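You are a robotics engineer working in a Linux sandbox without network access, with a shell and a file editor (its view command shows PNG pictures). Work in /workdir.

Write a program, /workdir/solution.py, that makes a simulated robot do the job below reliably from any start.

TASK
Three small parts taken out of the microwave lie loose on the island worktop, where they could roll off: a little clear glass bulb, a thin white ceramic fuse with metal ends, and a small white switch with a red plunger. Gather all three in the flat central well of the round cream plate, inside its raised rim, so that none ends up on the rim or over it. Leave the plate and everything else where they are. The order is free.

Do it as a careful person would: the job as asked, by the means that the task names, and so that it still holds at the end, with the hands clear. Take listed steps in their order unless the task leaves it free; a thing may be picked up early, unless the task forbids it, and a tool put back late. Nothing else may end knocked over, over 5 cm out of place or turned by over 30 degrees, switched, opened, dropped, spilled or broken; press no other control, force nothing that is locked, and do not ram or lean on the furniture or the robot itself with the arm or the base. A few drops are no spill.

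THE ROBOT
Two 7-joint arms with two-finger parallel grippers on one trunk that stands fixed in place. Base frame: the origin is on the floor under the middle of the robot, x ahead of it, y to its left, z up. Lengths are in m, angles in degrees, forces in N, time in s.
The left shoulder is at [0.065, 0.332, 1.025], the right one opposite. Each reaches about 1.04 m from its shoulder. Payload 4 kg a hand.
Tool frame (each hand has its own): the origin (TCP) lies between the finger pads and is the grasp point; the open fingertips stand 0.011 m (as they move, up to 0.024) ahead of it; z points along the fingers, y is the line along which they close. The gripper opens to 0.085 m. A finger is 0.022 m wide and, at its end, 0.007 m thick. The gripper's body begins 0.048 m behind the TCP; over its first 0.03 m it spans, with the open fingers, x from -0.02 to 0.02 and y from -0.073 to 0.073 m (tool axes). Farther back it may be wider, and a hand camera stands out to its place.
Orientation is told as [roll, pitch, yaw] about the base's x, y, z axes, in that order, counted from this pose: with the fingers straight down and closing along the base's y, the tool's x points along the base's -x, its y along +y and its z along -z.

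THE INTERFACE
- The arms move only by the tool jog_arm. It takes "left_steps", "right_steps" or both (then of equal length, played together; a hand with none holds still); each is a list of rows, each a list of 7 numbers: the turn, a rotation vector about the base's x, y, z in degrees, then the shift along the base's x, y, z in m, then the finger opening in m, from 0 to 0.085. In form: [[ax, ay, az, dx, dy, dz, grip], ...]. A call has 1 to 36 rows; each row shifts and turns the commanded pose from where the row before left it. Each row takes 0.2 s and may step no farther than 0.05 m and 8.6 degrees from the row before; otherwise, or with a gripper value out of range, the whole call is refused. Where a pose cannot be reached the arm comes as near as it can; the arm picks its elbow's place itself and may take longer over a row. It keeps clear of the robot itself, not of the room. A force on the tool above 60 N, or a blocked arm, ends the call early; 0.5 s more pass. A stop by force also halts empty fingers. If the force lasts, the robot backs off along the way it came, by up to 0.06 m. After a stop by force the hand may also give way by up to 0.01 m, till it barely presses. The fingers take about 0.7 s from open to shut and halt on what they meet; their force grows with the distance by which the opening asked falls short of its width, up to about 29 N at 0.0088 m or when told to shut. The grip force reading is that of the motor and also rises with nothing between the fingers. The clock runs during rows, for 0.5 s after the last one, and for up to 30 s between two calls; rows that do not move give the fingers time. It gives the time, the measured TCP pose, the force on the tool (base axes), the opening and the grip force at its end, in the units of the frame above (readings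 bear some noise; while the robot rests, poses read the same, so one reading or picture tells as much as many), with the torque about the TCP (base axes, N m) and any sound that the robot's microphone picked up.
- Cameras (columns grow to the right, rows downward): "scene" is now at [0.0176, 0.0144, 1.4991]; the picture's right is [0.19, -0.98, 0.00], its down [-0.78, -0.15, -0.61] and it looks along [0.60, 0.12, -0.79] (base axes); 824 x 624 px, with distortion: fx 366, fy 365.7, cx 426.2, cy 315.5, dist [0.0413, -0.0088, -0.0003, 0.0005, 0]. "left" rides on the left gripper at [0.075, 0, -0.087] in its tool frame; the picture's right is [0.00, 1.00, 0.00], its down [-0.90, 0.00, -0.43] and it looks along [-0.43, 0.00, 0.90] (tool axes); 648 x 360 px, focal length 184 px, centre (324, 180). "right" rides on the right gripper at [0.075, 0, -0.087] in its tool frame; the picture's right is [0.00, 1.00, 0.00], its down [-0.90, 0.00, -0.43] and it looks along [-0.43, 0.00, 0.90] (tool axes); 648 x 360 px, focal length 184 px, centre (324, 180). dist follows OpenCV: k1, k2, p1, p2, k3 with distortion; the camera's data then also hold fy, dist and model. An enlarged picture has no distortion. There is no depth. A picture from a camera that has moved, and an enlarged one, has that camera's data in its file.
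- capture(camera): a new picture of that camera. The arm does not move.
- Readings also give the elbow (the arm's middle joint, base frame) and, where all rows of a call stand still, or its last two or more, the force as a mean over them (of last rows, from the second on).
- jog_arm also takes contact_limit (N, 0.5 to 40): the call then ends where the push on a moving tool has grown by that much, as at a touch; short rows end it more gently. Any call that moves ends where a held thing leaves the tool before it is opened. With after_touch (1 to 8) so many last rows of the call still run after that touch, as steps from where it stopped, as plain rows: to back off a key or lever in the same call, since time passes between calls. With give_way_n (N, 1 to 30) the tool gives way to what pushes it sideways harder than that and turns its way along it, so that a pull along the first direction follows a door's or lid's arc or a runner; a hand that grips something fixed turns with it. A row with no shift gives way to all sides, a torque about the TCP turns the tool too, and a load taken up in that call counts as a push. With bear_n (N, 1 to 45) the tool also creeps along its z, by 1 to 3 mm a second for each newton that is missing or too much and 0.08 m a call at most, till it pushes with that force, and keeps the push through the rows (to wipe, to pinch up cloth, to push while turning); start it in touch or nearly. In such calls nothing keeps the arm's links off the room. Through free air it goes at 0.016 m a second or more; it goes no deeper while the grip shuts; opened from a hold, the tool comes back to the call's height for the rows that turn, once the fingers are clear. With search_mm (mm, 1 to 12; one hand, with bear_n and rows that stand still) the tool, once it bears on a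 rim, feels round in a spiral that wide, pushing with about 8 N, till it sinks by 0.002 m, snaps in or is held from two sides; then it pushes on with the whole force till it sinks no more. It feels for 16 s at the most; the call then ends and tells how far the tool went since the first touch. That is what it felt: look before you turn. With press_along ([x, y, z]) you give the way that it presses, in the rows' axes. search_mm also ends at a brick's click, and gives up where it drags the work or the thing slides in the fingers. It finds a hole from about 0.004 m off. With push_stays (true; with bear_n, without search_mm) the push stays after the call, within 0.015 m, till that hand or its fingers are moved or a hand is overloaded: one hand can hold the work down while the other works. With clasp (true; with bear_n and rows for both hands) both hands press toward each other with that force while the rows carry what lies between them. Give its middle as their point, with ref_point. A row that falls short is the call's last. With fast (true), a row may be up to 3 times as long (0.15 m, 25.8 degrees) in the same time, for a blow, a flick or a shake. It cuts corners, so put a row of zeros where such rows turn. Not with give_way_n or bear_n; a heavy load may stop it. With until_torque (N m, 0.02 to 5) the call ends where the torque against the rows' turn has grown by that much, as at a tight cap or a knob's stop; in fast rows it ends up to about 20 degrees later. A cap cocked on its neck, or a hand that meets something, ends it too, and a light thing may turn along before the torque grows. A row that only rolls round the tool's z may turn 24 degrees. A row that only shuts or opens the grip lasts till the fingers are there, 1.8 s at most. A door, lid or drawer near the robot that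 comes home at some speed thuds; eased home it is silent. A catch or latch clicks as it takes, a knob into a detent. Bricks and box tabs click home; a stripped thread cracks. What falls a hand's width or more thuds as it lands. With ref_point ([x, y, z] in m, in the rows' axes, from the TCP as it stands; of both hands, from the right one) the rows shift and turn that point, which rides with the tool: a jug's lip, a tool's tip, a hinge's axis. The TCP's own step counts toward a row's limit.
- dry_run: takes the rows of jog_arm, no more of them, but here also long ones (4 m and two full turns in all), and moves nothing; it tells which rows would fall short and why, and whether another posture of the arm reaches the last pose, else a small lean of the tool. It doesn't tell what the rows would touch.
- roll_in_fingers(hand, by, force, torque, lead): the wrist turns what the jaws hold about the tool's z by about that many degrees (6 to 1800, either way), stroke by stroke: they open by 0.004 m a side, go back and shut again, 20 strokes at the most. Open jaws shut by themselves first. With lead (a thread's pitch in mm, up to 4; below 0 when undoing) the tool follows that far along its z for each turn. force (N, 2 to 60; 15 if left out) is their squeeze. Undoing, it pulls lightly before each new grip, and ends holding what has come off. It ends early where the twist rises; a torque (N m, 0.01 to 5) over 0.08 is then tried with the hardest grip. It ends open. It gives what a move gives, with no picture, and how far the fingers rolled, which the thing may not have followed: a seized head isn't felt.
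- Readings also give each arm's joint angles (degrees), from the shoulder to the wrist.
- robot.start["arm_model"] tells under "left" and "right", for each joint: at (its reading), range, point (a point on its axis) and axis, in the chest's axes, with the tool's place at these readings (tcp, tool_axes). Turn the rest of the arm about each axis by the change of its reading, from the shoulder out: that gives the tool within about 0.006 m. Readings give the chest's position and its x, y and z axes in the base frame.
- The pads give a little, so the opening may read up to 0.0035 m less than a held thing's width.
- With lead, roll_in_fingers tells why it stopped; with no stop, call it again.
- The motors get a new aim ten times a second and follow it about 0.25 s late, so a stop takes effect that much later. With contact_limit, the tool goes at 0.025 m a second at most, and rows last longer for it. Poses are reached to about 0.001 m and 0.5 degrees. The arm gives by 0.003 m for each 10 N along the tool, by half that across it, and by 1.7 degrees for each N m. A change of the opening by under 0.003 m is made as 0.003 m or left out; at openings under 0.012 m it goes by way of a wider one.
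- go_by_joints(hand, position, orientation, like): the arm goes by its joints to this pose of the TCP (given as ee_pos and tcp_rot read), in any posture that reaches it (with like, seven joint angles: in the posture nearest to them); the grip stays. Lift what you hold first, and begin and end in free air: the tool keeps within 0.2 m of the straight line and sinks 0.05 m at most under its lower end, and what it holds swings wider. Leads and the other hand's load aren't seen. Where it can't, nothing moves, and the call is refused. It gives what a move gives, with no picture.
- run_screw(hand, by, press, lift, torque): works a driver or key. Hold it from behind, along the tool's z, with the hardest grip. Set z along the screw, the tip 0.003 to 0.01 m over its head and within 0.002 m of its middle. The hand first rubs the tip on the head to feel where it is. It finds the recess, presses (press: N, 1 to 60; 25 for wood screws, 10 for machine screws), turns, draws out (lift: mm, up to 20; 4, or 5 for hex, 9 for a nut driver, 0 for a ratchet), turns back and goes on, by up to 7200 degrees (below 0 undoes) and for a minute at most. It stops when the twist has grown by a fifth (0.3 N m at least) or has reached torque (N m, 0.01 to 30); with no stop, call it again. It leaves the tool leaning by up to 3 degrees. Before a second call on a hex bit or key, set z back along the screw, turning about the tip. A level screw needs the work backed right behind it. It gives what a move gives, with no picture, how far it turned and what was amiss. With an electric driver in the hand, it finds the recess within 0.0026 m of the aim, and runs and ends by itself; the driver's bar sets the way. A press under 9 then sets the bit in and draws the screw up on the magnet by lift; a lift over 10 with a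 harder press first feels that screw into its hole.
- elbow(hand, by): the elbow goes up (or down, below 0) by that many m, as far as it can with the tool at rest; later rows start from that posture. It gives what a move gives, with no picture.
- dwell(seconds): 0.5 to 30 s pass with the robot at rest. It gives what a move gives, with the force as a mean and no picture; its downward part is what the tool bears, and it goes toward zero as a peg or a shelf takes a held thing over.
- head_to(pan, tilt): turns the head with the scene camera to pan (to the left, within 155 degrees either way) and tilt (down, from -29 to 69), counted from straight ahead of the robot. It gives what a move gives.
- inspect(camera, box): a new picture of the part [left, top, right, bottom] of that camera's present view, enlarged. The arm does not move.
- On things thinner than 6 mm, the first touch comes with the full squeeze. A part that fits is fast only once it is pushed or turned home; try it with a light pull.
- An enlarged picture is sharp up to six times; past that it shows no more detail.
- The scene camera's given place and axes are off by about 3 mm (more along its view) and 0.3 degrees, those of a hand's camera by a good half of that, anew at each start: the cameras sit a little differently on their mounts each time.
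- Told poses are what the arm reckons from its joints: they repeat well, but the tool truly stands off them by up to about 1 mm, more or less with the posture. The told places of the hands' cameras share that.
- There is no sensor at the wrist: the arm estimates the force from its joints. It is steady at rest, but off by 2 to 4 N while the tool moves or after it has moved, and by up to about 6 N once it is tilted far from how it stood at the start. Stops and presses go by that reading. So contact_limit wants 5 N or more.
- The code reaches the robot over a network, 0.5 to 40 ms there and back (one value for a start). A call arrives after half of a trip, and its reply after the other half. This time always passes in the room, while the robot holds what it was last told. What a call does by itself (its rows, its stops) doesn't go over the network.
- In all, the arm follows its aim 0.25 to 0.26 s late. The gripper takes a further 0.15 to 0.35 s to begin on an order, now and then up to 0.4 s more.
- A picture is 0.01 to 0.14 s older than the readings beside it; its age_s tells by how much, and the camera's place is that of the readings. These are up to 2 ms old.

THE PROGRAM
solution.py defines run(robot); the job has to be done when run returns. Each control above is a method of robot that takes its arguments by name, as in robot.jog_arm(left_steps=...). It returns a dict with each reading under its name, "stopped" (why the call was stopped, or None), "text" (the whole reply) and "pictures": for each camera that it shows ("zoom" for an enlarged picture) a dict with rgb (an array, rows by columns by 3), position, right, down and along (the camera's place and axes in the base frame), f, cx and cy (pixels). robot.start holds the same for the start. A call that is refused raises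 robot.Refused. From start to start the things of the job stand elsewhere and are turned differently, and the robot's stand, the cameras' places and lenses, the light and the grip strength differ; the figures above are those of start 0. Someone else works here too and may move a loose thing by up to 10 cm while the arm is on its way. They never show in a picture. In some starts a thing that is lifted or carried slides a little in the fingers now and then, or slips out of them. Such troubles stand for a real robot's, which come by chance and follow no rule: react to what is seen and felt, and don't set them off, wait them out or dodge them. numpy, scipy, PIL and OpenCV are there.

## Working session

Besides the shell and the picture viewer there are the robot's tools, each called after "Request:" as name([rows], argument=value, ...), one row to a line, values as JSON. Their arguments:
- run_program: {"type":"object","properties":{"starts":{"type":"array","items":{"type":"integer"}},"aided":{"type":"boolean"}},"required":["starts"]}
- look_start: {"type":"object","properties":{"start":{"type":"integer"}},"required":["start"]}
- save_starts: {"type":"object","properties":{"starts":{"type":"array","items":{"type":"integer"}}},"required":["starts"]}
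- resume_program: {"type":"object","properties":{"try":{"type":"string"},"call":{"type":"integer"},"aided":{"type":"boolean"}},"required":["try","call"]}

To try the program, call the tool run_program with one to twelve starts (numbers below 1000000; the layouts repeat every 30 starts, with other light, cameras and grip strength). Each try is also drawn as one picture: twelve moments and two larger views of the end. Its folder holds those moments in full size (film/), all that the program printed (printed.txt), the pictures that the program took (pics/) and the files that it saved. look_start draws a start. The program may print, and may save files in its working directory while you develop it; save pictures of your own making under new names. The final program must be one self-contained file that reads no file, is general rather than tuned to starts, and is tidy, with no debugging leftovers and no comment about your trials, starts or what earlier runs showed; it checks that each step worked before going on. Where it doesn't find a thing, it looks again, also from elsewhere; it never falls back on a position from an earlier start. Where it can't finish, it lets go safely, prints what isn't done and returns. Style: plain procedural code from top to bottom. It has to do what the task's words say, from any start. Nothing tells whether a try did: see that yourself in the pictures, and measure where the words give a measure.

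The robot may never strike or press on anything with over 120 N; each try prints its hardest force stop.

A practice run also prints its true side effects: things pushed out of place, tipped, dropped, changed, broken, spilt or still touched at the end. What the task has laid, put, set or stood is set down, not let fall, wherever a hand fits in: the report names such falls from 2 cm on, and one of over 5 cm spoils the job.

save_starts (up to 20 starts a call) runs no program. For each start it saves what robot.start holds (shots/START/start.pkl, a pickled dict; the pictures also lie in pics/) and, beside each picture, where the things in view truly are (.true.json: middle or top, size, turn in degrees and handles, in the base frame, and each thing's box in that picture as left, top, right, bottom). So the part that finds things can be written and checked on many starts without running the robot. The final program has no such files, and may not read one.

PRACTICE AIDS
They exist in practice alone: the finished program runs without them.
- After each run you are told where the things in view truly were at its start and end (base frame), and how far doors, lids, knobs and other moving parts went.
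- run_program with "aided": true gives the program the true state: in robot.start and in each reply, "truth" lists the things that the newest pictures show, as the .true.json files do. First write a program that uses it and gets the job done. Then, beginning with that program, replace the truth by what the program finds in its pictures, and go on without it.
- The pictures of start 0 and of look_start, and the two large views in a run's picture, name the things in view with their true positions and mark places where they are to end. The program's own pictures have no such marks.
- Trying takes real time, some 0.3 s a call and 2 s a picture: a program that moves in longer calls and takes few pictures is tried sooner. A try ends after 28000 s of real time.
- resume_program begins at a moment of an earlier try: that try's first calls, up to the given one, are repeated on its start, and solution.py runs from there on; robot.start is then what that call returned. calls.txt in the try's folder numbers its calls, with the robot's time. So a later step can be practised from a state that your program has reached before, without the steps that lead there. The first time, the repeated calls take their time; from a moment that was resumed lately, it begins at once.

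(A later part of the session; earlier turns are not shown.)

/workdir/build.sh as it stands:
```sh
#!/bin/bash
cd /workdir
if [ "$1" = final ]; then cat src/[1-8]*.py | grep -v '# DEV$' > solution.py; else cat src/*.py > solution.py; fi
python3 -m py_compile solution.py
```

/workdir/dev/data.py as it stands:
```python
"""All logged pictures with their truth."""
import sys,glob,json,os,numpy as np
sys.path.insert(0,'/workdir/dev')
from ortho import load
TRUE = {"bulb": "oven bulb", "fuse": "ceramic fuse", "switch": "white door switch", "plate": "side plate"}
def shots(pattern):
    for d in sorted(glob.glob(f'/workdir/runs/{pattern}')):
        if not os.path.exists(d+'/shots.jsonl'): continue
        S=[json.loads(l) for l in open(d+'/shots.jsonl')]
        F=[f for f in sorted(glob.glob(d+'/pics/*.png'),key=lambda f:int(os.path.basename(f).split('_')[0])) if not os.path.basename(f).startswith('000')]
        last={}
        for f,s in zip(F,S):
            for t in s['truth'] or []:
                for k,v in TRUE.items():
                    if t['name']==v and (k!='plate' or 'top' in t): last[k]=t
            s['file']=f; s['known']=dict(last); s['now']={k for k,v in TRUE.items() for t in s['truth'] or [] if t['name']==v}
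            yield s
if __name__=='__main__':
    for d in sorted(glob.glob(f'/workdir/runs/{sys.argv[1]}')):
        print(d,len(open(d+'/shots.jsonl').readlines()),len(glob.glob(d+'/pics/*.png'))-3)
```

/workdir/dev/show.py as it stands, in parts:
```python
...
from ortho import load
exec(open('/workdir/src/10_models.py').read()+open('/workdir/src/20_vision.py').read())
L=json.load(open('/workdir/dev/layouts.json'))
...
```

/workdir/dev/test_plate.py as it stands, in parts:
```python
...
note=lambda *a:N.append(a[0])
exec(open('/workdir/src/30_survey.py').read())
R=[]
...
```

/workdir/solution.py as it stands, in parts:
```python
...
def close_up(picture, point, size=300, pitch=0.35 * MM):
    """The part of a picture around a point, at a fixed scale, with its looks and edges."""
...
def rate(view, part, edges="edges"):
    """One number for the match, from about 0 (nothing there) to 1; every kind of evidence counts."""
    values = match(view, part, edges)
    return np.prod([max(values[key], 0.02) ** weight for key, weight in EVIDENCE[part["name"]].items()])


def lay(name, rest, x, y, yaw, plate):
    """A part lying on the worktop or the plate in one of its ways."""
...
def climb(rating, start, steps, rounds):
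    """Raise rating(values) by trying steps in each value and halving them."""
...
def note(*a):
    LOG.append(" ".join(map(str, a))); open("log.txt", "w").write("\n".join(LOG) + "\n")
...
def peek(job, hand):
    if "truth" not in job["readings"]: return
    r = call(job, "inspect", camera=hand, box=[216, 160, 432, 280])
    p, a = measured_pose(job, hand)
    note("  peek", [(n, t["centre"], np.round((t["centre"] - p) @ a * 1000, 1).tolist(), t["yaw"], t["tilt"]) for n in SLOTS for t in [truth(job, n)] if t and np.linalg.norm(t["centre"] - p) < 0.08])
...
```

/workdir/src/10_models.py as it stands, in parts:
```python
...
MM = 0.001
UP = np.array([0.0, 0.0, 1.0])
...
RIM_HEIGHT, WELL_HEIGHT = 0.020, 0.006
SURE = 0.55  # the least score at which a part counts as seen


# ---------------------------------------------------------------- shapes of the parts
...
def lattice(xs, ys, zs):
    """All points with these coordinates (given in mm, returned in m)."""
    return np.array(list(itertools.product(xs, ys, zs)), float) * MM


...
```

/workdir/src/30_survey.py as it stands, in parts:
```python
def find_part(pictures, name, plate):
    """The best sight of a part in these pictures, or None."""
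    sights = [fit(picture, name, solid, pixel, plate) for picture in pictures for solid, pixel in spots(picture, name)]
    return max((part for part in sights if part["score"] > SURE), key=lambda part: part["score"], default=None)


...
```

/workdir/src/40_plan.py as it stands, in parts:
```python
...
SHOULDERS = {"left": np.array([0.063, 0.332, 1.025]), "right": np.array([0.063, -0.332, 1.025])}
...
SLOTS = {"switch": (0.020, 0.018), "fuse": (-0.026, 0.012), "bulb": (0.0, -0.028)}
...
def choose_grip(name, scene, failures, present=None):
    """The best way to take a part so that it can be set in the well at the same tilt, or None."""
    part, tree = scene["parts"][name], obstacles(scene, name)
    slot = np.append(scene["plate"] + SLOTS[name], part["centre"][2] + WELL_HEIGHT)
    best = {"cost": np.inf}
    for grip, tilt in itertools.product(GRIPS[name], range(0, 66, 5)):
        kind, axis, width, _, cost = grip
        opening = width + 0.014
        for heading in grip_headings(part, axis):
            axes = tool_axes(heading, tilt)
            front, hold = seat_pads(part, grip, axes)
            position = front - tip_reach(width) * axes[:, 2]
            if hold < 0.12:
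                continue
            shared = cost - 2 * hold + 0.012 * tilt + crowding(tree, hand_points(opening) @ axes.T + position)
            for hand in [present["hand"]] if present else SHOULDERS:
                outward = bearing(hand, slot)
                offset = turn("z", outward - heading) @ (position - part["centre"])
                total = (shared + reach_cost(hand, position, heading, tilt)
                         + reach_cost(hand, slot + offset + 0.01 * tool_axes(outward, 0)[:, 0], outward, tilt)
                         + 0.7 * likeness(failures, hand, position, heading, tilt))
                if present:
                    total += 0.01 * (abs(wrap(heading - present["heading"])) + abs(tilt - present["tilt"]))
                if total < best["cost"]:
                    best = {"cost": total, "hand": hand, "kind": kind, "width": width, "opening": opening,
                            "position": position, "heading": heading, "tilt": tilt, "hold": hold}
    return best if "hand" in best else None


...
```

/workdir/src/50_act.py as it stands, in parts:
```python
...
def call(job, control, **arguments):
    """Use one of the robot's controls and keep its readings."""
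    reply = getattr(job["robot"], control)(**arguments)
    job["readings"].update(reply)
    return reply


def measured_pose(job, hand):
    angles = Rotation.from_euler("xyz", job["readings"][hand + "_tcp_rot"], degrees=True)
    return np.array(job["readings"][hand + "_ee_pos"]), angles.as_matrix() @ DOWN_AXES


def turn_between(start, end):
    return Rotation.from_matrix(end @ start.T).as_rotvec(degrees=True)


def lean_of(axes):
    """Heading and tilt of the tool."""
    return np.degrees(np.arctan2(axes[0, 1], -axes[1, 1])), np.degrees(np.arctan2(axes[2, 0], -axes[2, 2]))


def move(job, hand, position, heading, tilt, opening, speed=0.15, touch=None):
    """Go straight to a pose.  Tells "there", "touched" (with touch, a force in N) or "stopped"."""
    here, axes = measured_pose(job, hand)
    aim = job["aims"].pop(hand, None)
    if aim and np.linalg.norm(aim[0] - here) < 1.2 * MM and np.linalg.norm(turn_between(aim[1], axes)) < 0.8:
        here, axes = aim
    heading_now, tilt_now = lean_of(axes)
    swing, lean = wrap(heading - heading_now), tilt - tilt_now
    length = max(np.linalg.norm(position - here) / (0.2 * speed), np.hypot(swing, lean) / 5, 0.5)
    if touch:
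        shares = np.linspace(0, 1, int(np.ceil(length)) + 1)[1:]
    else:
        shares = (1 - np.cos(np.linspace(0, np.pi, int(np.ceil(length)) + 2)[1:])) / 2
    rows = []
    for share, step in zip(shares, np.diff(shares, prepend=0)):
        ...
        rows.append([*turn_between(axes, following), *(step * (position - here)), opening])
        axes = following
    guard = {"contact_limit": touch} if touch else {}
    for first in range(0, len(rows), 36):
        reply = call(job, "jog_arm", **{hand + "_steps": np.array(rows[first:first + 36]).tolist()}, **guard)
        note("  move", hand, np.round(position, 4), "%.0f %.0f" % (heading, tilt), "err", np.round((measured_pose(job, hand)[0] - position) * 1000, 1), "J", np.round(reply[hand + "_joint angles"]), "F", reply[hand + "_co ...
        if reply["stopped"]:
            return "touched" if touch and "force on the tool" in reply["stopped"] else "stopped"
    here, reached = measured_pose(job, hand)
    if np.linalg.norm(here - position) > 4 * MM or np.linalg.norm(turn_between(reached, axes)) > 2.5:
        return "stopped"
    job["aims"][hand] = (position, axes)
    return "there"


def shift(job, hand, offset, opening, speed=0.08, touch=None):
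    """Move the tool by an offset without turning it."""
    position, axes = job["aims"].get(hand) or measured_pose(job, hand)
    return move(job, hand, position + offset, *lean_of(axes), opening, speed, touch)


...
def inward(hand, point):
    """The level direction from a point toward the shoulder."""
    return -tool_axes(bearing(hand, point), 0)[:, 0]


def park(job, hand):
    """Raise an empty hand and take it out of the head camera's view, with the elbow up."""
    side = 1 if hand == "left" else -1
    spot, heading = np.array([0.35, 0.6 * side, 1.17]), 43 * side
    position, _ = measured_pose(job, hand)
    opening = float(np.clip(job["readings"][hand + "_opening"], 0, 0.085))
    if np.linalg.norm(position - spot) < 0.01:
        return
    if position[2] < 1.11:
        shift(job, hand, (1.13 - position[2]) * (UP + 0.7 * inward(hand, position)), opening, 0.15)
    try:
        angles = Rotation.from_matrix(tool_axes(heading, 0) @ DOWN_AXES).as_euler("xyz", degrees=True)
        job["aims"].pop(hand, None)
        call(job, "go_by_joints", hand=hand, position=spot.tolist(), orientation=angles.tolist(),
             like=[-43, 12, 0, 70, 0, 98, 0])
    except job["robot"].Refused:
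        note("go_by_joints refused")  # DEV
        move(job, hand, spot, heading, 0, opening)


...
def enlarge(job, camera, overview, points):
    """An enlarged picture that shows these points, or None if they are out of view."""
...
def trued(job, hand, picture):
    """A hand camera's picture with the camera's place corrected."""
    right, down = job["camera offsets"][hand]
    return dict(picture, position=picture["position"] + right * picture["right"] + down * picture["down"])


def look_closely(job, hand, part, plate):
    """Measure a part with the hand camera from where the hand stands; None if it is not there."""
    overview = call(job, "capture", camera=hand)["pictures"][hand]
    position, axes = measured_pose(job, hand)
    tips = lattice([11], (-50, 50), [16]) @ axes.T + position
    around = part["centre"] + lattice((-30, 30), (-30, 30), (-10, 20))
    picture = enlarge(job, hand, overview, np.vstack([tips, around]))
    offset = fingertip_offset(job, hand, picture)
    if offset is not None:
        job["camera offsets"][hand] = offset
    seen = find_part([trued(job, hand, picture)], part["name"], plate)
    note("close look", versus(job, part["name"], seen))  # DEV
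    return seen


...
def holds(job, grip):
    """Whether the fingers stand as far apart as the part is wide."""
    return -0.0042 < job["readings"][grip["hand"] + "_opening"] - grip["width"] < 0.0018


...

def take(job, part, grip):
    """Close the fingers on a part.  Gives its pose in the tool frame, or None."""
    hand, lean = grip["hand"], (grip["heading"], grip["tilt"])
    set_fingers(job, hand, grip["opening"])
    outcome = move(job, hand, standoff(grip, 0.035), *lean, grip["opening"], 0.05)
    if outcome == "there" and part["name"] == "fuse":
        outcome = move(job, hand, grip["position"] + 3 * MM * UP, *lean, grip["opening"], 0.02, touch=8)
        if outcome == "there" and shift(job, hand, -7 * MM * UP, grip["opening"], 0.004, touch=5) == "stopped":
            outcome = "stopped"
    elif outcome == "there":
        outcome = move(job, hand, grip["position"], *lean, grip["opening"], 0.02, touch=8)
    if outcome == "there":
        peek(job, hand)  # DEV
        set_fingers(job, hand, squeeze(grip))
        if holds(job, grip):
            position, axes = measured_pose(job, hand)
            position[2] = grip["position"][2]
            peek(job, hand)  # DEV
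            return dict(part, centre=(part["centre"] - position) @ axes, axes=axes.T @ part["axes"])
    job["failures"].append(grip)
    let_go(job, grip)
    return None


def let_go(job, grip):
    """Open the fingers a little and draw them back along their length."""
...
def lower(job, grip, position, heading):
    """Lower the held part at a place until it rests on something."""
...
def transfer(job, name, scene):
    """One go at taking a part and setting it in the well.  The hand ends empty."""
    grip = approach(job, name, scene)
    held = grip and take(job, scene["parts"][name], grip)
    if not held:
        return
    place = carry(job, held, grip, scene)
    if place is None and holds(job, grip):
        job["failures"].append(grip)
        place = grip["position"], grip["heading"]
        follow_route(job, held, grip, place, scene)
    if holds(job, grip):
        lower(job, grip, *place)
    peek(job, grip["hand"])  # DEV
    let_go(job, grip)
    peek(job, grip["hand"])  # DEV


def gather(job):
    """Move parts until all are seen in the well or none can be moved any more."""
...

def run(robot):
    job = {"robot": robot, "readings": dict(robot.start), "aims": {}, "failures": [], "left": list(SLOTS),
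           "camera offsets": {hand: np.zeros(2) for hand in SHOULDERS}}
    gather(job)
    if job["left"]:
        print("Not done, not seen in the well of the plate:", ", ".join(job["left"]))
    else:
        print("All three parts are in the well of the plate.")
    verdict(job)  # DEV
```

```bash
cd /workdir && export OMP_NUM_THREADS=1 OPENBLAS_NUM_THREADS=1; grep -h "^  move" runs/010_*/log.txt runs/009_*/log.txt | grep -o "err \[[^]]*\]" | tr -d 'er[]' | python3 -c "
import sys,numpy as np
e=np.array([np.linalg.norm([float(x) for x in l.split()]) for l in sys.stdin])
print(len(e), np.histogram(e,[0,.3,.6,.9,1.2,1.5,2,3,4,10,1000])[0])"
sed -n 1,200p runs/010_start19/log.txt | cut -c1-190 | sed -n 1,75p
time python3 dev/test_hand.py '0[01][089]*' bulb 40 | cut -c1-150
```

```text
1149 [ 55 253 368 235  83  32  22  50  50   1]
plate score 0.83, other 0.45
survey scene plate [0.728 0.014] ERR [-5.  1.] tilt None 
     switch [0.8605 0.3157 0.923 ] yaw 284 rest 0 score 0.75 ba0.93 br0.89 ou0.65 re0.86 wh0.84 ERR [-4.5 -2.3  0. ] tilt 0 dyaw -2 
     fuse [0.8086 0.3377 0.9181] yaw 15 rest 0 score 0.75 ba0.96 me0.80 ou0.74 pa0.66 wh0.86 ERR [-3.4 -2.3  0.1] tilt 0 dyaw 0 
     bulb [ 0.6926 -0.1435  0.941 ] yaw -5 rest 0 score 0.75 ba0.99 br0.85 ou0.59 wi0.96 ERR [-5.4  1.5  0. ] tilt 0
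  move left [0.7619 0.3104 1.0561] 14 30 err [ 0.8 -0.3 -0.5] J [  0.  36. -11.  62.  21.  55. -29.] F [-0.6, 2.4, -2.6] w 0.0705 0.0 t 46.6 None []
grip {'cost': -1.0901, 'hand': 'left', 'kind': 'ends', 'width': 0.036, 'opening': 0.05, 'position': [0.8562, 0.3147, 0.9428], 'heading': 13.5, 'tilt': 30, 'hold': 0.7717}
  move left [0.8319 0.3089 0.9861] 14 30 err [ 0.8 -0.5 -0.3] J [  1.  49. -10.  51.  21.  54. -28.] F [-2.0, 0.6, 1.1] w 0.0705 0.1 t 48.7 None []
    tip -1 [2.28 1.81] 0.44
    tip 1 [3.46 2.12] 0.37
close look switch [0.8672 0.317  0.923 ] yaw 284 rest 0 score 0.84 ba0.96 br0.92 ou0.77 re0.88 wh0.95 ERR [ 2.2 -1.   0. ] tilt 0 dyaw -0
grip {'cost': -1.0076, 'hand': 'left', 'kind': 'ends', 'width': 0.036, 'opening': 0.05, 'position': [0.8628, 0.3159, 0.9428], 'heading': 14.5, 'tilt': 30, 'hold': 0.7717}
  move left [0.8386 0.3097 0.9861] 14 30 err [ 0.4 -0.4 -0.7] J [  2.  50.  -9.  48.  21.  55. -29.] F [-1.7, 0.5, -0.3] w 0.0705 0.1 t 50.8 None []
    tip -1 [1.89 1.81] 0.43
    tip 1 [3.47 1.97] 0.46
close look switch [0.8672 0.3168 0.923 ] yaw 284 rest 0 score 0.86 ba0.96 br0.91 ou0.81 re0.89 wh0.95 ERR [ 2.2 -1.2  0. ] tilt 0 dyaw -1
  fingers 0.049999999999999996 0.0505 0.0 [-1.8, 0.4, -0.1] None
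  move left [0.8459 0.3115 0.9731] 14 30 err [ 1.   0.4 -0.2] J [  1.  52. -10.  48.  21.  54. -28.] F [-0.1, 0.7, -0.8] w 0.0505 0.1 t 55.0 None []
  move left [0.8629 0.3158 0.9428] 14 30 err [ 0.8  0.  -1.3] J [  1.  56.  -9.  45.  21.  52. -28.] F [-1.1, 0.4, -0.4] w 0.0505 0.1 t 57.3 None []
  peek [('switch', [0.865, 0.318, 0.923], [-7.8, -1.9, 16.9], -75.0, 0), ('fuse', [0.812, 0.34, 0.918], [-50.0, -36.1, -2.0], -165.0, 0)]
  fingers 0.028999999999999998 0.036 20.8 [-0.8, 0.4, -0.7] None
  peek [('switch', [0.865, 0.317, 0.923], [-8.1, -0.9, 16.9], -75.0, 1), ('fuse', [0.812, 0.34, 0.918], [-50.1, -36.1, -1.9], -165.0, 0)]
  move left [0.8637 0.3158 0.9768] 14 30 err [-0.1 -0.3  0.1] J [  2.  55.  -9.  39.  20.  59. -26.] F [0.3, 2.2, -3.8] w 0.036 21.0 t 60.5 None []
  move left [0.8065 0.1721 0.9768] -6 30 err [-0.2  0.1 -0.3] J [  6.  48. -17.  56.  22.  49. -20.] F [1.0, 3.7, -2.4] w 0.036 21.3 t 63.0 None []
  move left [0.7493 0.0284 0.9768] -25 30 err [0.1 0.4 0.1] J [ 13.  47. -23.  60.  22.  47. -11.] F [-1.0, 1.6, -2.0] w 0.036 20.7 t 65.6 None []
plate score 0.62, other 0.32
plate from hand plate [0.7377 0.0091] ERR [ 4.7 -3.9] tilt None
  peek [('switch', [0.751, 0.029, 0.958], [-8.2, -0.9, 17.1], -115.0, 1)]
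  move left [0.7523 0.0224 0.9769] -25 30 err [-0.6  0.6  0.3] J [ 14.  47. -22.  59.  22.  47. -11.] F [-0.5, 2.4, -3.1] w 0.036 20.9 t 66.7 None []
  move left [0.7523 0.0224 0.9545] -25 30 err [-0.1  0.3  0.5] J [ 13.  48. -24.  61.  25.  44. -13.] F [1.6, 1.5, -1.5] w 0.036 20.4 t 68.5 None []
  move left [0.7523 0.0224 0.9444] -25 30 err [-0.  -0.   3.4] J [ 13.  48. -23.  62.  25.  43. -13.] F [0.2, 1.7, 2.7] w 0.036 20.7 t 71.6 None []
  move left [0.7523 0.0224 0.9414] -25 30 err [ 0.2 -0.1  6.4] J [ 13.  49. -24.  61.  25.  44. -12.] F [0.1, 1.8, 0.3] w 0.036 20.8 t 73.7 stopped in row 8 (left hand): the force on the too
  peek [('switch', [0.755, 0.023, 0.929], [-7.7, -1.7, 17.3], -115.0, 1)]
  fingers 0.045 0.0452 0.0 [0.2, 1.4, -0.8] None
  move left [0.7523 0.0225 0.9491] -26 30 err [ 0.1  0.1 -0.2] J [ 13.  49. -24.  61.  25.  44. -12.] F [1.0, 1.1, -1.1] w 0.0452 0.0 t 76.4 None []
  move left [0.7275 0.0343 0.9967] -26 30 err [-0.1  0.6 -0.1] J [ 12.  43. -25.  64.  23.  47. -12.] F [-0.5, 1.8, -3.8] w 0.0452 0.1 t 78.3 None []
  peek [('switch', [0.755, 0.023, 0.929], [-7.8, -1.1, 73.6], -115.0, 0)]
  move left [0.6422 0.0724 1.1301] -26 30 err [-0.3  0.5  0.3] J [  6.  26. -29.  68.  16.  59.  -9.] F [-1.3, -1.2, -2.3] w 0.0452 0.0 t 80.2 None []
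plate score 0.83, other 0.45
survey scene plate [0.728 0.014] ERR [-5.  1.] tilt None 
     switch [0.751  0.0228 0.929 ] yaw 243 rest 0 score 0.66 ba0.93 br0.80 ou0.56 re0.89 wh0.69 ERR [-4.  -0.2  0. ] tilt 0 dyaw -2 
     fuse [0.8086 0.3377 0.9181] yaw 15 rest 0 score 0.75 ba0.96 me0.80 ou0.74 pa0.66 wh0.85 ERR [-3.4 -2.3  0.1] tilt 0 dyaw 0 
     bulb [ 0.6925 -0.1435  0.941 ] yaw -5 rest 0 score 0.75 ba0.99 br0.85 ou0.58 wi0.96 ERR [-5.5  1.5  0. ] tilt 0
  move left [0.7157 0.3312 1.0591] 15 20 err [ 0.3 -0.5 -0.7] J [ -4.  36. -13.  58.  15.  68. -24.] F [-1.3, 1.4, 0.3] w 0.07 0.1 t 114.0 None []
grip {'cost': -0.1585, 'hand': 'left', 'kind': 'sides', 'width': 0.0063, 'opening': 0.0203, 'position': [0.8022, 0.336, 0.9422], 'heading': 15.0, 'tilt': 20, 'hold': 0.2504}
  move left [0.7857 0.3315 0.9891] 15 20 err [ 0.4  0.3 -0.5] J [ -2.  48. -12.  47.  16.  67. -23.] F [-2.0, 0.4, 0.0] w 0.07 0.1 t 116.1 None []
    tip -1 [1.85 2.4 ] 0.44
    tip 1 [0.08 2.7 ] 0.35
close look fuse [0.8156 0.3374 0.9181] yaw 15 rest 0 score 0.77 ba0.98 me0.85 ou0.61 pa1.00 wh0.89 ERR [ 3.6 -2.6  0.1] tilt 0 dyaw 0
grip {'cost': -0.0937, 'hand': 'left', 'kind': 'sides', 'width': 0.0063, 'opening': 0.0203, 'position': [0.8092, 0.3357, 0.9422], 'heading': 15.0, 'tilt': 20, 'hold': 0.2504}
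  move left [0.7927 0.3312 0.9891] 15 20 err [ 0.1 -0.6 -0.8] J [ -2.  50. -11.  44.  16.  68. -23.] F [-2.1, 0.5, -0.1] w 0.07 0.0 t 117.5 None []
    tip -1 [1.86 2.4 ] 0.45
    tip 1 [-0.08  2.48] 0.34
close look fuse [0.8151 0.3373 0.9181] yaw 15 rest 0 score 0.75 ba0.97 me0.84 ou0.58 pa1.00 wh0.89 ERR [ 3.1 -2.7  0.1] tilt 0 dyaw 0
  fingers 0.0203 0.0208 0.0 [-2.5, 1.1, -0.3] None
  move left [0.7972 0.3325 0.975 ] 15 20 err [-0.1  0.3 -0.9] J [ -2.  51. -11.  45.  16.  66. -23.] F [-2.6, 1.1, 0.2] w 0.0208 0.1 t 121.4 None []
  move left [0.8087 0.3356 0.9452] 15 20 err [-0.3 -0.7 -0.7] J [ -2.  54. -11.  45.  16.  64. -23.] F [1.2, 1.8, 0.0] w 0.0208 0.1 t 123.7 None []
  move left [0.8087 0.3356 0.9382] 15 20 err [ 0.3 -0.9  3.7] J [ -2.  54. -11.  45.  16.  63. -23.] F [0.2, 1.7, 3.9] w 0.0208 0.4 t 126.0 None []
  peek [('fuse', [0.812, 0.34, 0.918], [-4.1, -4.4, 23.9], -165.0, 0)]
  fingers 0.0 0.0065 33.8 [-0.8, 3.1, 4.1] None
  peek [('fuse', [0.813, 0.339, 0.919], [-3.9, -1.5, 23.0], -165.0, 14)]
  move left [0.8092 0.3365 0.9763] 15 20 err [-0.8 -1.8 -4.3] J [ -2.  53. -11.  40.  16.  69. -22.] F [-0.3, 0.5, -3.2] w 0.0065 33.4 t 129.3 None []
  move left [0.8084 0.3347 0.9763] 15 20 err [ 0.2 -0.3  0.6] J [ -1.  53. -10.  40.  16.  69. -22.] F [-1.0, 1.7, -3.1] w 0.0065 33.5 t 130.2 None []
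  move left [0.8086 0.3351 0.9763] 15 20 err [-0.1  0.4  0.4] J [ -1.  53. -10.  40.  16.  69. -22.] F [-1.7, 1.6, -2.0] w 0.0065 33.7 t 131.4 None []
  move left [0.8087 0.3356 0.9763] 15 20 err [ 0.8 -0.1  0.2] J [ -1.  53. -10.  40.  16.  69. -22.] F [-0.9, 0.7, -3.6] w 0.0065 33.2 t 132.3 None []
  move left [0.8087 0.3356 0.9765] 15 20 err [0.7 0.  0. ] J [ -1.  53. -10.  40.  16.  69. -22.] F [-0.9, 0.8, -3.6] w 0.0065 33.6 t 133.2 None []
  move left [0.8087 0.3356 0.9482] 15 20 err [ 1.   0.2 12.2] J [ -1.  53. -10.  42.  16.  66. -22.] F [0.8, 2.2, 0.0] w 0.0065 33.2 t 135.1 stopped in row 7 (left hand): the force on the to
  move left [0.8097 0.3358 0.9382] 15 20 err [-0.3 -0.2  3.8] J [ -2.  54. -10.  45.  16.  63. -23.] F [-1.0, 0.4, 2.1] w 0.0065 33.4 t 140.9 stopped in row 26 (left hand): the force on the 
  peek [('fuse', [0.813, 0.338, 0.919], [-4.1, -1.5, 23.0], -165.0, 14)]
  fingers 0.0153 0.016 0.1 [-0.8, 0.5, 1.3] None
  move left [0.8094 0.3357 0.9435] 15 20 err [-0.1  0.3 -0.4] J [ -2.  53. -10.  45.  16.  63. -22.] F [-0.4, 0.7, 0.3] w 0.016 0.1 t 143.5 None []
  move left [0.7911 0.3311 0.9951] 15 20 err [-0.3  0.3  0.3] J [ -2.  49. -10.  45.  15.  68. -22.] F [0.1, 0.4, -3.5] w 0.016 0.1 t 145.5 None []
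  peek []
  move left [0.6969 0.3311 1.1297] 15 20 err [-0.3  0.6  0.7] J [ -3.  32. -11.  51.  13.  78. -21.] F [1.0, 1.2, -2.6] w 0.016 0.1 t 147.4 None []
plate score 0.83, other 0.44
start0/125 n=2 0.49 r0 ba0.76 br0.58 ou0.54 wi0.54 e=[-0.5 -2.7] dy=0
start22/143 n=1 0.61 r0 ba0.97 br0.60 ou0.53 wi0.85 e=[0.2 1.9] dy=0
start18/113 n=1 0.62 r0 ba0.99 br0.76 ou0.41 wi0.95 e=[-0.6 -1. ] dy=0
start18/110 n=1 0.63 r0 ba0.99 br0.76 ou0.43 wi0.95 e=[-0.9 -1. ] dy=0
start11/111 n=1 0.63 r0 ba0.96 br0.57 ou0.56 wi0.94 e=[-0.5 -0.9] dy=0
start8/146 n=1 0.64 r0 ba0.98 br0.77 ou0.43 wi0.95 e=[-2.5  0.8] dy=0
start8/166 n=1 0.64 r0 ba0.98 br0.73 ou0.45 wi0.95 e=[-2.7  0.9] dy=0
start6/110 n=1 0.64 r0 ba0.98 br0.75 ou0.45 wi0.95 e=[1.9 0.4] dy=0
start22/146 n=1 0.64 r0 ba0.97 br0.67 ou0.53 wi0.90 e=[0.1 2. ] dy=0
start21/110 n=1 0.66 r0 ba0.99 br0.71 ou0.60 wi0.77 e=[-0.2  0.8] dy=0
start9/112 n=1 0.66 r0 ba0.99 br0.75 ou0.49 wi0.93 e=[-2.2  2.2] dy=0
start9/109 n=1 0.67 r0 ba0.98 br0.79 ou0.48 wi0.94 e=[-2.  2.] dy=0
start20/109 n=1 0.68 r0 ba0.95 br0.77 ou0.53 wi0.92 e=[ 2.9 -1. ] dy=0
start21/113 n=1 0.68 r0 ba0.99 br0.68 ou0.64 wi0.82 e=[-0.2  0.9] dy=0
start13/110 n=1 0.69 r0 ba0.99 br0.80 ou0.49 wi0.95 e=[ 0.7 -1.6] dy=0
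start13/113 n=1 0.69 r0 ba0.99 br0.81 ou0.50 wi0.95 e=[ 0.9 -1.5] dy=0
start14/110 n=2 0.69 r0 ba0.99 br0.78 ou0.59 wi0.82 e=[-0.9 -0. ] dy=0
start10/111 n=1 0.69 r0 ba0.95 br0.83 ou0.51 wi0.95 e=[-1.  -0.3] dy=0
start3/127 n=1 0.69 r0 ba0.99 br0.81 ou0.51 wi0.95 e=[-1.1  1.4] dy=0
start2/109 n=1 0.69 r0 ba0.98 br0.77 ou0.56 wi0.90 e=[-2.6  2.2] dy=0
start20/112 n=1 0.70 r0 ba0.96 br0.76 ou0.56 wi0.92 e=[ 2.5 -1.2] dy=0
start19/153 n=1 0.70 r0 ba0.99 br0.77 ou0.61 wi0.83 e=[-0.8  0.1] dy=0
start19/156 n=1 0.70 r0 ba0.99 br0.73 ou0.65 wi0.83 e=[-0.8  0.1] dy=0
start16/139 n=1 0.71 r0 ba0.97 br0.74 ou0.58 wi0.93 e=[-2.4  1. ] dy=0
start1/129 n=2 0.71 r0 ba0.99 br0.77 ou0.68 wi0.75 e=[-0.3 -0.2] dy=0
start25/134 n=1 0.71 r0 ba0.99 br0.84 ou0.51 wi0.96 e=[-1.1 -0.3] dy=0
start25/131 n=1 0.71 r0 ba0.99 br0.83 ou0.52 wi0.96 e=[-1.5 -0.4] dy=0
start16/142 n=1 0.71 r0 ba0.98 br0.82 ou0.57 wi0.91 e=[-2.2  0.6] dy=0
start4/108 n=1 0.72 r0 ba0.99 br0.76 ou0.66 wi0.82 e=[1.4 1.5] dy=0
start7/199 n=1 0.72 r0 ba0.99 br0.77 ou0.65 wi0.82 e=[-0.7 -0.2] dy=0
start10/148 n=1 0.72 r0 ba0.96 br0.84 ou0.54 wi0.95 e=[-0.9  0.4] dy=0
start0/108 n=3 0.72 r0 ba0.79 br0.82 ou0.68 wi0.85 e=[0.3 1.3] dy=0
start5/236 n=3 0.72 r0 ba0.99 br0.76 ou0.67 wi0.82 e=[-0.3  0.8] dy=0
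start5/299 n=3 0.72 r0 ba0.98 br0.77 ou0.62 wi0.90 e=[-0.6  0.3] dy=0
start15/109 n=1 0.73 r0 ba0.97 br0.72 ou0.71 wi0.83 e=[0.1 0.3] dy=0
start12/141 n=3 0.73 r0 ba0.81 br0.83 ou0.69 wi0.85 e=[0.4 1.6] dy=0
start17/115 n=1 0.77 r0 ba0.98 br0.79 ou0.71 wi0.92 e=[ 1.3 -1.1] dy=0
start17/112 n=1 0.77 r0 ba0.99 br0.81 ou0.69 wi0.91 e=[ 1.2 -1. ] dy=0
38 scores [0.49 0.63 0.69 0.72]
real	0m3.997s
user	0m7.061s
sys	0m0.175s
```

```bash
cd /workdir && python3 - <<'EOF'
import re
p='src/50_act.py'; s=open(p).read()
def rep(a,b,cnt=1):
    global s
    assert s.count(a)==cnt,(a,s.count(a))
    s=s.replace(a,b)
rep('''    job["readings"].update(reply)
    return reply
''','''    job["readings"].update(reply)
    if reply.get("stopped"):
        job["aims"].clear()  # after a stop, rows count from where the tool stands
    return reply
''')
rep('''    here, axes = measured_pose(job, hand)
    aim = job["aims"].pop(hand, None)
    if aim and np.linalg.norm(aim[0] - here) < 1.2 * MM and np.linalg.norm(turn_between(aim[1], axes)) < 0.8:
        here, axes = aim
''','''    here, axes = job["aims"].pop(hand, None) or measured_pose(job, hand)
''')
rep('''    here, reached = measured_pose(job, hand)
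    if np.linalg.norm(here - position) > 4 * MM or np.linalg.norm(turn_between(reached, axes)) > 2.5:
        return "stopped"
    job["aims"][hand] = (position, axes)
    return "there"
''','''    reached, reached_axes = measured_pose(job, hand)
    lag = position - reached
    if touch and lag @ (position - here) > 2 * MM * np.linalg.norm(position - here):
        job["aims"][hand] = (position, axes)  # the arm gives before the force limit is met: ease off
        move(job, hand, reached + 0.2 * lag, heading, tilt, opening)
        return "touched"
    if np.linalg.norm(lag) > 5 * MM or np.linalg.norm(turn_between(reached_axes, axes)) > 3:
        return "stopped"
    job["aims"][hand] = (position, axes)
    return "there"
''')
rep('''    position, _ = measured_pose(job, hand)
    opening = float(np.clip(job["readings"][hand + "_opening"], 0, 0.085))
    if np.linalg.norm(position - spot) < 0.01:
        return
    if position[2] < 1.11:
        shift(job, hand, (1.13 - position[2]) * (UP + 0.7 * inward(hand, position)), opening, 0.15)
''','''    opening = float(np.clip(job["readings"][hand + "_opening"], 0, 0.085))
    if np.linalg.norm(measured_pose(job, hand)[0] - spot) < 0.01:
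        return
    for slant in (0.7, 0.0):
        position, _ = measured_pose(job, hand)
        if position[2] < 1.11:
            shift(job, hand, (1.13 - position[2]) * (UP + slant * inward(hand, position)), opening, 0.15)
''')
rep('''    seen = find_part([trued(job, hand, picture)], part["name"], plate)
''','''    seen = find_part([trued(job, hand, picture)], part["name"], plate, SURE_AGAIN[part["name"]])
''')
rep('''def take(job, part, grip):
    """Close the fingers on a part.  Gives its pose in the tool frame, or None."""
''','''def undisturbed(job, part, grip, plate):
    """Whether a part still lies between the open fingers as it was measured."""
    hand = grip["hand"]
    overview = call(job, "capture", camera=hand)["pictures"][hand]
    picture = enlarge(job, hand, overview, part["centre"] + lattice((-35, 35), (-35, 35), (-10, 20)))
    view = close_up(trued(job, hand, picture), part["centre"])
    score, (x, y, yaw) = climb(lambda values: rate(view, lay(part["name"], part["rest"], *values, plate)),
                               [*part["centre"][:2], part["yaw"]], [2 * MM, 2 * MM, 4], 2)
    note("last look %.2f" % score, np.round(([x, y] - part["centre"][:2]) * 1000, 1), yaw - part["yaw"])  # DEV
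    return score > 0.35 and np.linalg.norm([x, y] - part["centre"][:2]) < 6 * MM and abs(yaw - part["yaw"]) < 15


def take(job, part, grip, plate):
    """Close the fingers on a part.  Gives its pose in the tool frame, or None."""
''')
rep('''        outcome = move(job, hand, grip["position"], *lean, grip["opening"], 0.02, touch=8)
    if outcome == "there":
''','''        outcome = move(job, hand, grip["position"], *lean, grip["opening"], 0.02, touch=8)
    found_again = any(np.linalg.norm(grip["position"] - other["position"]) < 0.015 for other in job["failures"])
    if outcome == "there" and part["name"] == "switch" and not (found_again or undisturbed(job, part, grip, plate)):
        outcome = "stopped"  # the fingers might press its plunger
    if outcome == "there":
''')
rep('''    held = grip and take(job, scene["parts"][name], grip)
    if not held:
        return
''','''    held = grip and take(job, scene["parts"][name], grip, scene["plate"])
    if not held:
        return
    job["grip"] = grip
''')
rep('''    let_go(job, grip)
    peek(job, grip["hand"])  # DEV
''','''    let_go(job, grip)
    job["grip"] = None
    peek(job, grip["hand"])  # DEV
''')
rep('''def run(robot):
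    job = {"robot": robot, "readings": dict(robot.start), "aims": {}, "failures": [], "left": list(SLOTS),
           "camera offsets": {hand: np.zeros(2) for hand in SHOULDERS}}
    gather(job)
''','''def abandon(job):
    """Set a held part down where it is and take the hands away."""
    grip = job["grip"]
    if grip and holds(job, grip):
        position, axes = measured_pose(job, grip["hand"])
        lower(job, grip, np.append(position[:2], grip["position"][2]), lean_of(axes)[0])
        let_go(job, grip)
    for hand in SHOULDERS:
        park(job, hand)


def run(robot):
    job = {"robot": robot, "readings": dict(robot.start), "aims": {}, "grip": None, "failures": [],
           "left": list(SLOTS), "camera offsets": {hand: np.zeros(2) for hand in SHOULDERS}}
    try:
        gather(job)
    except robot.Refused as refusal:
        print("The robot refused a call:", refusal)
        abandon(job)
''')
open(p,'w').write(s)

p='src/30_survey.py'; s=open(p).read()
rep('def find_part(pictures, name, plate):','def find_part(pictures, name, plate, least=SURE):')
rep('part["score"] > SURE)','part["score"] > least)')
open(p,'w').write(s)

p='src/10_models.py'; s=open(p).read()
rep('''SURE = 0.55  # the least score at which a part counts as seen
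''','''SURE = 0.55  # the least score at which a part counts as seen
SURE_AGAIN = {"switch": 0.5, "fuse": 0.55, "bulb": 0.45}  # the same, for a close look at a part seen before
''')
open(p,'w').write(s)

p='src/40_plan.py'; s=open(p).read()
rep('+ 0.7 * likeness','+ 0.4 * likeness')
rep('''"hand": hand, "kind": kind, "width": width, "opening": opening,
                            "position": position, "heading": heading, "tilt": tilt, "hold": hold}
''','''"hand": hand, "width": width, "opening": opening,
                            "position": position, "heading": heading, "tilt": tilt}
                    best.update(kind=kind, hold=hold)  # DEV
''')
open(p,'w').write(s)
EOF
./build.sh final && python3 -m pyflakes solution.py 2>/dev/null; ./build.sh && echo ok
```

```text
ok
```

Request:
run_program(starts=[90,91,92,94,95,96,97,98,99,100,101,102], aided=true)

```text
start 90: the program ran to its end; ended at 221 s after 129 calls; force stops 0; side effects: none; picture: runs/011_start90/film.png
truly, at the start (base frame, m): oven bulb middle [0.535, -0.153, 0.941], turned -131.0 degrees; side plate top [0.626, 0.174, 0.921], turned 156.0 degrees; ceramic fuse middle [0.53, 0.454, 0.918], turned -55.0 degrees; white door switch middle [0.746, 0.368, 0.923], turned -160.0 degrees; side plate middle [0.626, 0.174, 0.925], turned 156.0 degrees
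truly, at the end (base frame, m): oven bulb middle [0.627, 0.144, 0.947], turned -177.0 degrees; side plate top [0.626, 0.174, 0.921], turned 156.0 degrees; ceramic fuse middle [0.598, 0.178, 0.924], turned 44.0 degrees; white door switch middle [0.642, 0.185, 0.929], turned -105.0 degrees; microwave door middle [0.42, -1.03, 1.075], turned to 6.0 degrees (shut 0.0, open 100.0)
truly, parts that move: white door switch plunger slides from 0 (shut) to 10 (open) mm: -0 at the start, -0 to -0 on the way, -0 at the end; multimeter dial turns from -60 (shut) to 60 (open) degrees: -60 at the start, -60 to -60 on the way, -60 at the end; centre left drawer slides from 0 (shut) to 420 (open) mm: 0 at the start, 0 to 0 on the way, 0 at the end; outer right drawer slides from 0 (shut) to 420 (open) mm: 0 at the start, 0 to 0 on the way, 0 at the end; centre right drawer slides from 0 (shut) to 420 (open) mm: 0 at the start, 0 to 0 on the way, 0 at the end; microwave door turns from 0 (shut) to 100 (open) degrees: 6 at the start, 6 to 6 on the way, 6 at the end
All three parts are in the well of the plate.

start 91: the program ran to its end; ended at 256 s after 147 calls; force stops 0; side effects: none; picture: runs/011_start91/film.png
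truly, at the start (base frame, m): oven bulb middle [0.558, -0.2, 0.941], turned -22.0 degrees; side plate top [0.688, 0.003, 0.921], turned 104.0 degrees; ceramic fuse middle [0.644, 0.292, 0.918], turned 118.0 degrees; white door switch middle [0.707, 0.285, 0.923], turned 161.0 degrees; side plate middle [0.688, 0.003, 0.925], turned 104.0 degrees
truly, at the end (base frame, m): oven bulb middle [0.684, -0.028, 0.947], turned 20.0 degrees; side plate top [0.688, 0.003, 0.921], turned 103.0 degrees; ceramic fuse middle [0.663, 0.017, 0.924], turned 152.0 degrees; white door switch middle [0.701, 0.016, 0.929], turned 62.0 degrees
truly, parts that move: white door switch plunger slides from 0 (shut) to 10 (open) mm: -0 at the start, -0 to -0 on the way, -0 at the end; multimeter dial turns from -60 (shut) to 60 (open) degrees: -60 at the start, -60 to -60 on the way, -60 at the end; centre left drawer slides from 0 (shut) to 420 (open) mm: 0 at the start, 0 to 0 on the way, 0 at the end; centre right drawer slides from 0 (shut) to 420 (open) mm: 0 at the start, 0 to 0 on the way, 0 at the end; outer right drawer slides from 0 (shut) to 420 (open) mm: 0 at the start, 0 to 0 on the way, 0 at the end
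All three parts are in the well of the plate.

start 92: the program ran to its end; ended at 248 s after 145 calls; force stops 0; side effects: none; picture: runs/011_start92/film.png
truly, at the start (base frame, m): oven bulb middle [0.821, -0.129, 0.941], turned -115.0 degrees; side plate top [0.635, -0.094, 0.921], turned 135.0 degrees; ceramic fuse middle [0.587, 0.075, 0.918], turned 179.0 degrees; white door switch middle [0.808, 0.4, 0.923], turned 179.0 degrees; side plate middle [0.635, -0.094, 0.925], turned 135.0 degrees; stubby screwdriver middle [0.842, -0.25, 0.929], turned 10.0 degrees
truly, at the end (base frame, m): oven bulb middle [0.635, -0.122, 0.947], turned -62.0 degrees; side plate top [0.635, -0.094, 0.921], turned 135.0 degrees; ceramic fuse middle [0.612, -0.081, 0.924], turned -173.0 degrees; white door switch middle [0.655, -0.083, 0.929], turned 54.0 degrees
truly, parts that move: white door switch plunger slides from 0 (shut) to 10 (open) mm: -0 at the start, -0 to -0 on the way, -0 at the end; multimeter dial turns from -60 (shut) to 60 (open) degrees: -60 at the start, -60 to -60 on the way, -60 at the end; outer right drawer slides from 0 (shut) to 420 (open) mm: 0 at the start, 0 to 0 on the way, 0 at the end; centre left drawer slides from 0 (shut) to 420 (open) mm: 0 at the start, 0 to 0 on the way, 0 at the end; centre right drawer slides from 0 (shut) to 420 (open) mm: 0 at the start, 0 to 0 on the way, 0 at the end
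All three parts are in the well of the plate.

start 94: the program ran to its end; ended at 216 s after 131 calls; force stops 0; side effects: none; picture: runs/011_start94/film.png
truly, at the start (base frame, m): oven bulb middle [0.721, -0.232, 0.941], turned -36.0 degrees; side plate top [0.701, -0.005, 0.921], turned -170.0 degrees; ceramic fuse middle [0.629, 0.167, 0.918], turned -100.0 degrees; white door switch middle [0.558, 0.052, 0.923], turned 98.0 degrees
truly, at the end (base frame, m): oven bulb middle [0.7, -0.039, 0.947], turned 6.0 degrees; side plate top [0.701, -0.005, 0.921], turned -170.0 degrees; ceramic fuse middle [0.677, 0.009, 0.924], turned -14.0 degrees; white door switch middle [0.714, 0.012, 0.929], turned 63.0 degrees
truly, parts that move: centre left drawer slides from 0 (shut) to 420 (open) mm: 0 at the start, 0 to 0 on the way, 0 at the end; multimeter dial turns from -60 (shut) to 60 (open) degrees: -60 at the start, -60 to -60 on the way, -60 at the end; centre right drawer slides from 0 (shut) to 420 (open) mm: 0 at the start, 0 to 0 on the way, 0 at the end; white door switch plunger slides from 0 (shut) to 10 (open) mm: -0 at the start, -0 to -0 on the way, -0 at the end
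All three parts are in the well of the plate.

start 95: the program ran to its end; ended at 218 s after 130 calls; force stops 0; side effects: none; picture: runs/011_start95/film.png
truly, at the start (base frame, m): oven bulb middle [0.614, -0.084, 0.941], turned 153.0 degrees; side plate top [0.77, 0.05, 0.921], turned -90.0 degrees; ceramic fuse middle [0.608, 0.138, 0.918], turned -19.0 degrees; white door switch middle [0.696, 0.182, 0.923], turned 52.0 degrees
truly, at the end (base frame, m): oven bulb middle [0.768, 0.02, 0.947], turned 162.0 degrees; side plate top [0.77, 0.05, 0.921], turned -90.0 degrees; ceramic fuse middle [0.744, 0.061, 0.924], turned -22.0 degrees; white door switch middle [0.787, 0.069, 0.929], turned 98.0 degrees
truly, parts that move: multimeter dial turns from -60 (shut) to 60 (open) degrees: -60 at the start, -60 to -60 on the way, -60 at the end; centre left drawer slides from 0 (shut) to 420 (open) mm: 0 at the start, 0 to 0 on the way, 0 at the end; white door switch plunger slides from 0 (shut) to 10 (open) mm: -0 at the start, -0 to -0 on the way, -0 at the end; centre right drawer slides from 0 (shut) to 420 (open) mm: 0 at the start, 0 to 0 on the way, 0 at the end
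All three parts are in the well of the plate.

start 96: the program ran to its end; ended at 215 s after 132 calls; force stops 0; side effects: none; picture: runs/011_start96/film.png
truly, at the start (base frame, m): oven bulb middle [0.951, -0.15, 0.941], turned 115.0 degrees; side plate top [0.72, 0.007, 0.921], turned -143.0 degrees; ceramic fuse middle [0.602, 0.347, 0.918], turned -178.0 degrees; white door switch middle [0.708, 0.392, 0.923], turned -53.0 degrees
truly, at the end (base frame, m): oven bulb middle [0.72, -0.022, 0.947], turned 141.0 degrees; side plate top [0.72, 0.007, 0.921], turned -143.0 degrees; ceramic fuse middle [0.699, 0.012, 0.924], turned 139.0 degrees; white door switch middle [0.74, 0.02, 0.929], turned -116.0 degrees
truly, parts that move: white door switch plunger slides from 0 (shut) to 10 (open) mm: -0 at the start, -0 to -0 on the way, -0 at the end; multimeter dial turns from -60 (shut) to 60 (open) degrees: -60 at the start, -60 to -60 on the way, -60 at the end; centre left drawer slides from 0 (shut) to 420 (open) mm: 0 at the start, 0 to 0 on the way, 0 at the end; outer right drawer slides from 0 (shut) to 420 (open) mm: 0 at the start, 0 to 0 on the way, 0 at the end; centre right drawer slides from 0 (shut) to 420 (open) mm: 0 at the start, 0 to 0 on the way, 0 at the end
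All three parts are in the well of the plate.

start 97: the program ran to its end; ended at 310 s after 182 calls; force stops 0; side effects: none; picture: runs/011_start97/film.png
truly, at the start (base frame, m): oven bulb middle [0.654, -0.197, 0.941], turned 76.0 degrees; side plate top [0.749, -0.022, 0.921], turned 177.0 degrees; ceramic fuse middle [0.601, -0.025, 0.918], turned -122.0 degrees; white door switch middle [0.731, 0.164, 0.923], turned 160.0 degrees
truly, at the end (base frame, m): oven bulb middle [0.716, -0.036, 0.947], turned 71.0 degrees; side plate top [0.749, -0.023, 0.921], turned 177.0 degrees; ceramic fuse middle [0.741, -0.057, 0.924], turned -170.0 degrees; white door switch middle [0.75, -0.016, 0.929], turned -175.0 degrees
truly, parts that move: multimeter dial turns from -60 (shut) to 60 (open) degrees: -60 at the start, -60 to -60 on the way, -60 at the end; centre left drawer slides from 0 (shut) to 420 (open) mm: 0 at the start, 0 to 0 on the way, 0 at the end; white door switch plunger slides from 0 (shut) to 10 (open) mm: -0 at the start, -0 to -0 on the way, -0 at the end; centre right drawer slides from 0 (shut) to 420 (open) mm: 0 at the start, 0 to 0 on the way, 0 at the end
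All three parts are in the well of the plate.

start 98: the program ran to its end; ended at 214 s after 132 calls; force stops 0; side effects: none; picture: runs/011_start98/film.png
truly, at the start (base frame, m): oven bulb middle [0.89, -0.026, 0.941], turned -23.0 degrees; side plate top [0.731, 0.139, 0.921], turned 178.0 degrees; white door switch middle [0.697, 0.269, 0.923], turned -20.0 degrees
truly, at the end (base frame, m): oven bulb middle [0.73, 0.107, 0.947], turned -4.0 degrees; side plate top [0.731, 0.139, 0.921], turned 178.0 degrees; ceramic fuse middle [0.706, 0.145, 0.924], turned -166.0 degrees; white door switch middle [0.748, 0.159, 0.929], turned -15.0 degrees
truly, parts that move: centre left drawer slides from 0 (shut) to 420 (open) mm: 0 at the start, 0 to 0 on the way, 0 at the end; multimeter dial turns from -60 (shut) to 60 (open) degrees: -60 at the start, -60 to -60 on the way, -60 at the end; white door switch plunger slides from 0 (shut) to 10 (open) mm: -0 at the start, -0 to -0 on the way, -0 at the end; centre right drawer slides from 0 (shut) to 420 (open) mm: 0 at the start, 0 to 0 on the way, 0 at the end; outer right drawer slides from 0 (shut) to 420 (open) mm: 0 at the start, 0 to 0 on the way, 0 at the end
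All three parts are in the well of the plate.

start 99: the program ran to its end; ended at 221 s after 133 calls; force stops 0; side effects: none; picture: runs/011_start99/film.png
truly, at the start (base frame, m): oven bulb middle [0.783, -0.128, 0.941], turned 180.0 degrees; side plate top [0.77, 0.0, 0.921], turned -90.0 degrees; ceramic fuse middle [0.685, 0.149, 0.918], turned 36.0 degrees; white door switch middle [0.796, 0.135, 0.923], turned -152.0 degrees
truly, at the end (base frame, m): oven bulb middle [0.746, -0.024, 0.947], turned 143.0 degrees; side plate top [0.77, 0.0, 0.921], turned -90.0 degrees; white door switch middle [0.769, 0.005, 0.929], turned -142.0 degrees
truly, parts that move: multimeter dial turns from -60 (shut) to 60 (open) degrees: -60 at the start, -60 to -60 on the way, -60 at the end; centre left drawer slides from 0 (shut) to 420 (open) mm: 0 at the start, 0 to 0 on the way, 0 at the end; white door switch plunger slides from 0 (shut) to 10 (open) mm: -0 at the start, -0 to -0 on the way, -0 at the end; centre right drawer slides from 0 (shut) to 420 (open) mm: 0 at the start, 0 to 0 on the way, 0 at the end
All three parts are in the well of the plate.

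start 100: the program ran to its end; ended at 247 s after 148 calls; force stops 0; side effects: none; picture: runs/011_start100/film.png
truly, at the start (base frame, m): oven bulb middle [0.61, -0.178, 0.941], turned 32.0 degrees; side plate top [0.628, -0.002, 0.921], turned -91.0 degrees; ceramic fuse middle [0.574, 0.354, 0.918], turned 31.0 degrees; white door switch middle [0.755, 0.427, 0.923], turned -110.0 degrees; beach towel middle [0.693, -0.798, 0.878], its own corners [[0.508, -0.213, 0.871], [0.509, -1.14, 0.552], [0.847, -1.306, 0.836], [1.165, -0.453, 0.918]], 70% lying open
truly, at the end (base frame, m): oven bulb middle [0.631, -0.034, 0.947], turned 92.0 degrees; side plate top [0.628, -0.002, 0.921], turned -91.0 degrees; ceramic fuse middle [0.596, 0.01, 0.924], turned -91.0 degrees; white door switch middle [0.638, 0.01, 0.929], turned -122.0 degrees; microwave door middle [0.42, -1.03, 1.075], turned to 6.0 degrees (shut 0.0, open 100.0)
truly, parts that move: microwave door turns from 0 (shut) to 100 (open) degrees: 6 at the start, 6 to 6 on the way, 6 at the end; white door switch plunger slides from 0 (shut) to 10 (open) mm: -0 at the start, -0 to -0 on the way, -0 at the end; multimeter dial turns from -60 (shut) to 60 (open) degrees: -60 at the start, -60 to -60 on the way, -60 at the end; centre left drawer slides from 0 (shut) to 420 (open) mm: 0 at the start, 0 to 0 on the way, 0 at the end; outer right drawer slides from 0 (shut) to 420 (open) mm: 0 at the start, 0 to 0 on the way, 0 at the end; centre right drawer slides from 0 (shut) to 420 (open) mm: 0 at the start, 0 to 0 on the way, 0 at the end
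All three parts are in the well of the plate.

start 101: the program ran to its end; ended at 218 s after 132 calls; force stops 0; side effects: none; picture: runs/011_start101/film.png
truly, at the start (base frame, m): oven bulb middle [0.695, -0.235, 0.941], turned -3.0 degrees; side plate top [0.712, -0.095, 0.921], turned 3.0 degrees; ceramic fuse middle [0.791, 0.215, 0.918], turned -18.0 degrees; white door switch middle [0.624, 0.163, 0.923], turned 63.0 degrees; white door switch plunger middle [0.632, 0.155, 0.926], slid to -0.0 (shut 0.0, open 0.01)
truly, at the end (base frame, m): oven bulb middle [0.706, -0.123, 0.947], turned 33.0 degrees; side plate top [0.712, -0.095, 0.921], turned 3.0 degrees; ceramic fuse middle [0.689, -0.084, 0.924], turned -32.0 degrees; white door switch middle [0.73, -0.084, 0.929], turned 57.0 degrees
truly, parts that move: white door switch plunger slides from 0 (shut) to 10 (open) mm: -0 at the start, -0 to -0 on the way, -0 at the end; centre left drawer slides from 0 (shut) to 420 (open) mm: 0 at the start, 0 to 0 on the way, 0 at the end; multimeter dial turns from -60 (shut) to 60 (open) degrees: -60 at the start, -60 to -60 on the way, -60 at the end; centre right drawer slides from 0 (shut) to 420 (open) mm: 0 at the start, 0 to 0 on the way, 0 at the end
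All three parts are in the well of the plate.

start 102: the program ran to its end; ended at 262 s after 146 calls; force stops 0; side effects: none; picture: runs/011_start102/film.png
truly, at the start (base frame, m): oven bulb middle [0.586, -0.137, 0.941], turned 128.0 degrees; side plate top [0.681, 0.071, 0.921], turned 49.0 degrees; ceramic fuse middle [0.672, 0.285, 0.918], turned -28.0 degrees; white door switch middle [0.908, 0.131, 0.923], turned 153.0 degrees; side plate middle [0.681, 0.071, 0.925], turned 49.0 degrees
truly, at the end (base frame, m): oven bulb middle [0.681, 0.046, 0.947], turned 162.0 degrees; side plate top [0.681, 0.071, 0.921], turned 49.0 degrees; ceramic fuse middle [0.657, 0.082, 0.924], turned -23.0 degrees; white door switch middle [0.699, 0.089, 0.929], turned 97.0 degrees
truly, parts that move: multimeter dial turns from -60 (shut) to 60 (open) degrees: -60 at the start, -60 to -60 on the way, -60 at the end; centre left drawer slides from 0 (shut) to 420 (open) mm: 0 at the start, 0 to 0 on the way, 0 at the end; white door switch plunger slides from 0 (shut) to 10 (open) mm: -0 at the start, -0 to -0 on the way, -0 at the end; centre right drawer slides from 0 (shut) to 420 (open) mm: 0 at the start, 0 to 0 on the way, 0 at the end; outer right drawer slides from 0 (shut) to 420 (open) mm: 0 at the start, 0 to 0 on the way, 0 at the end
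All three parts are in the well of the plate.
```

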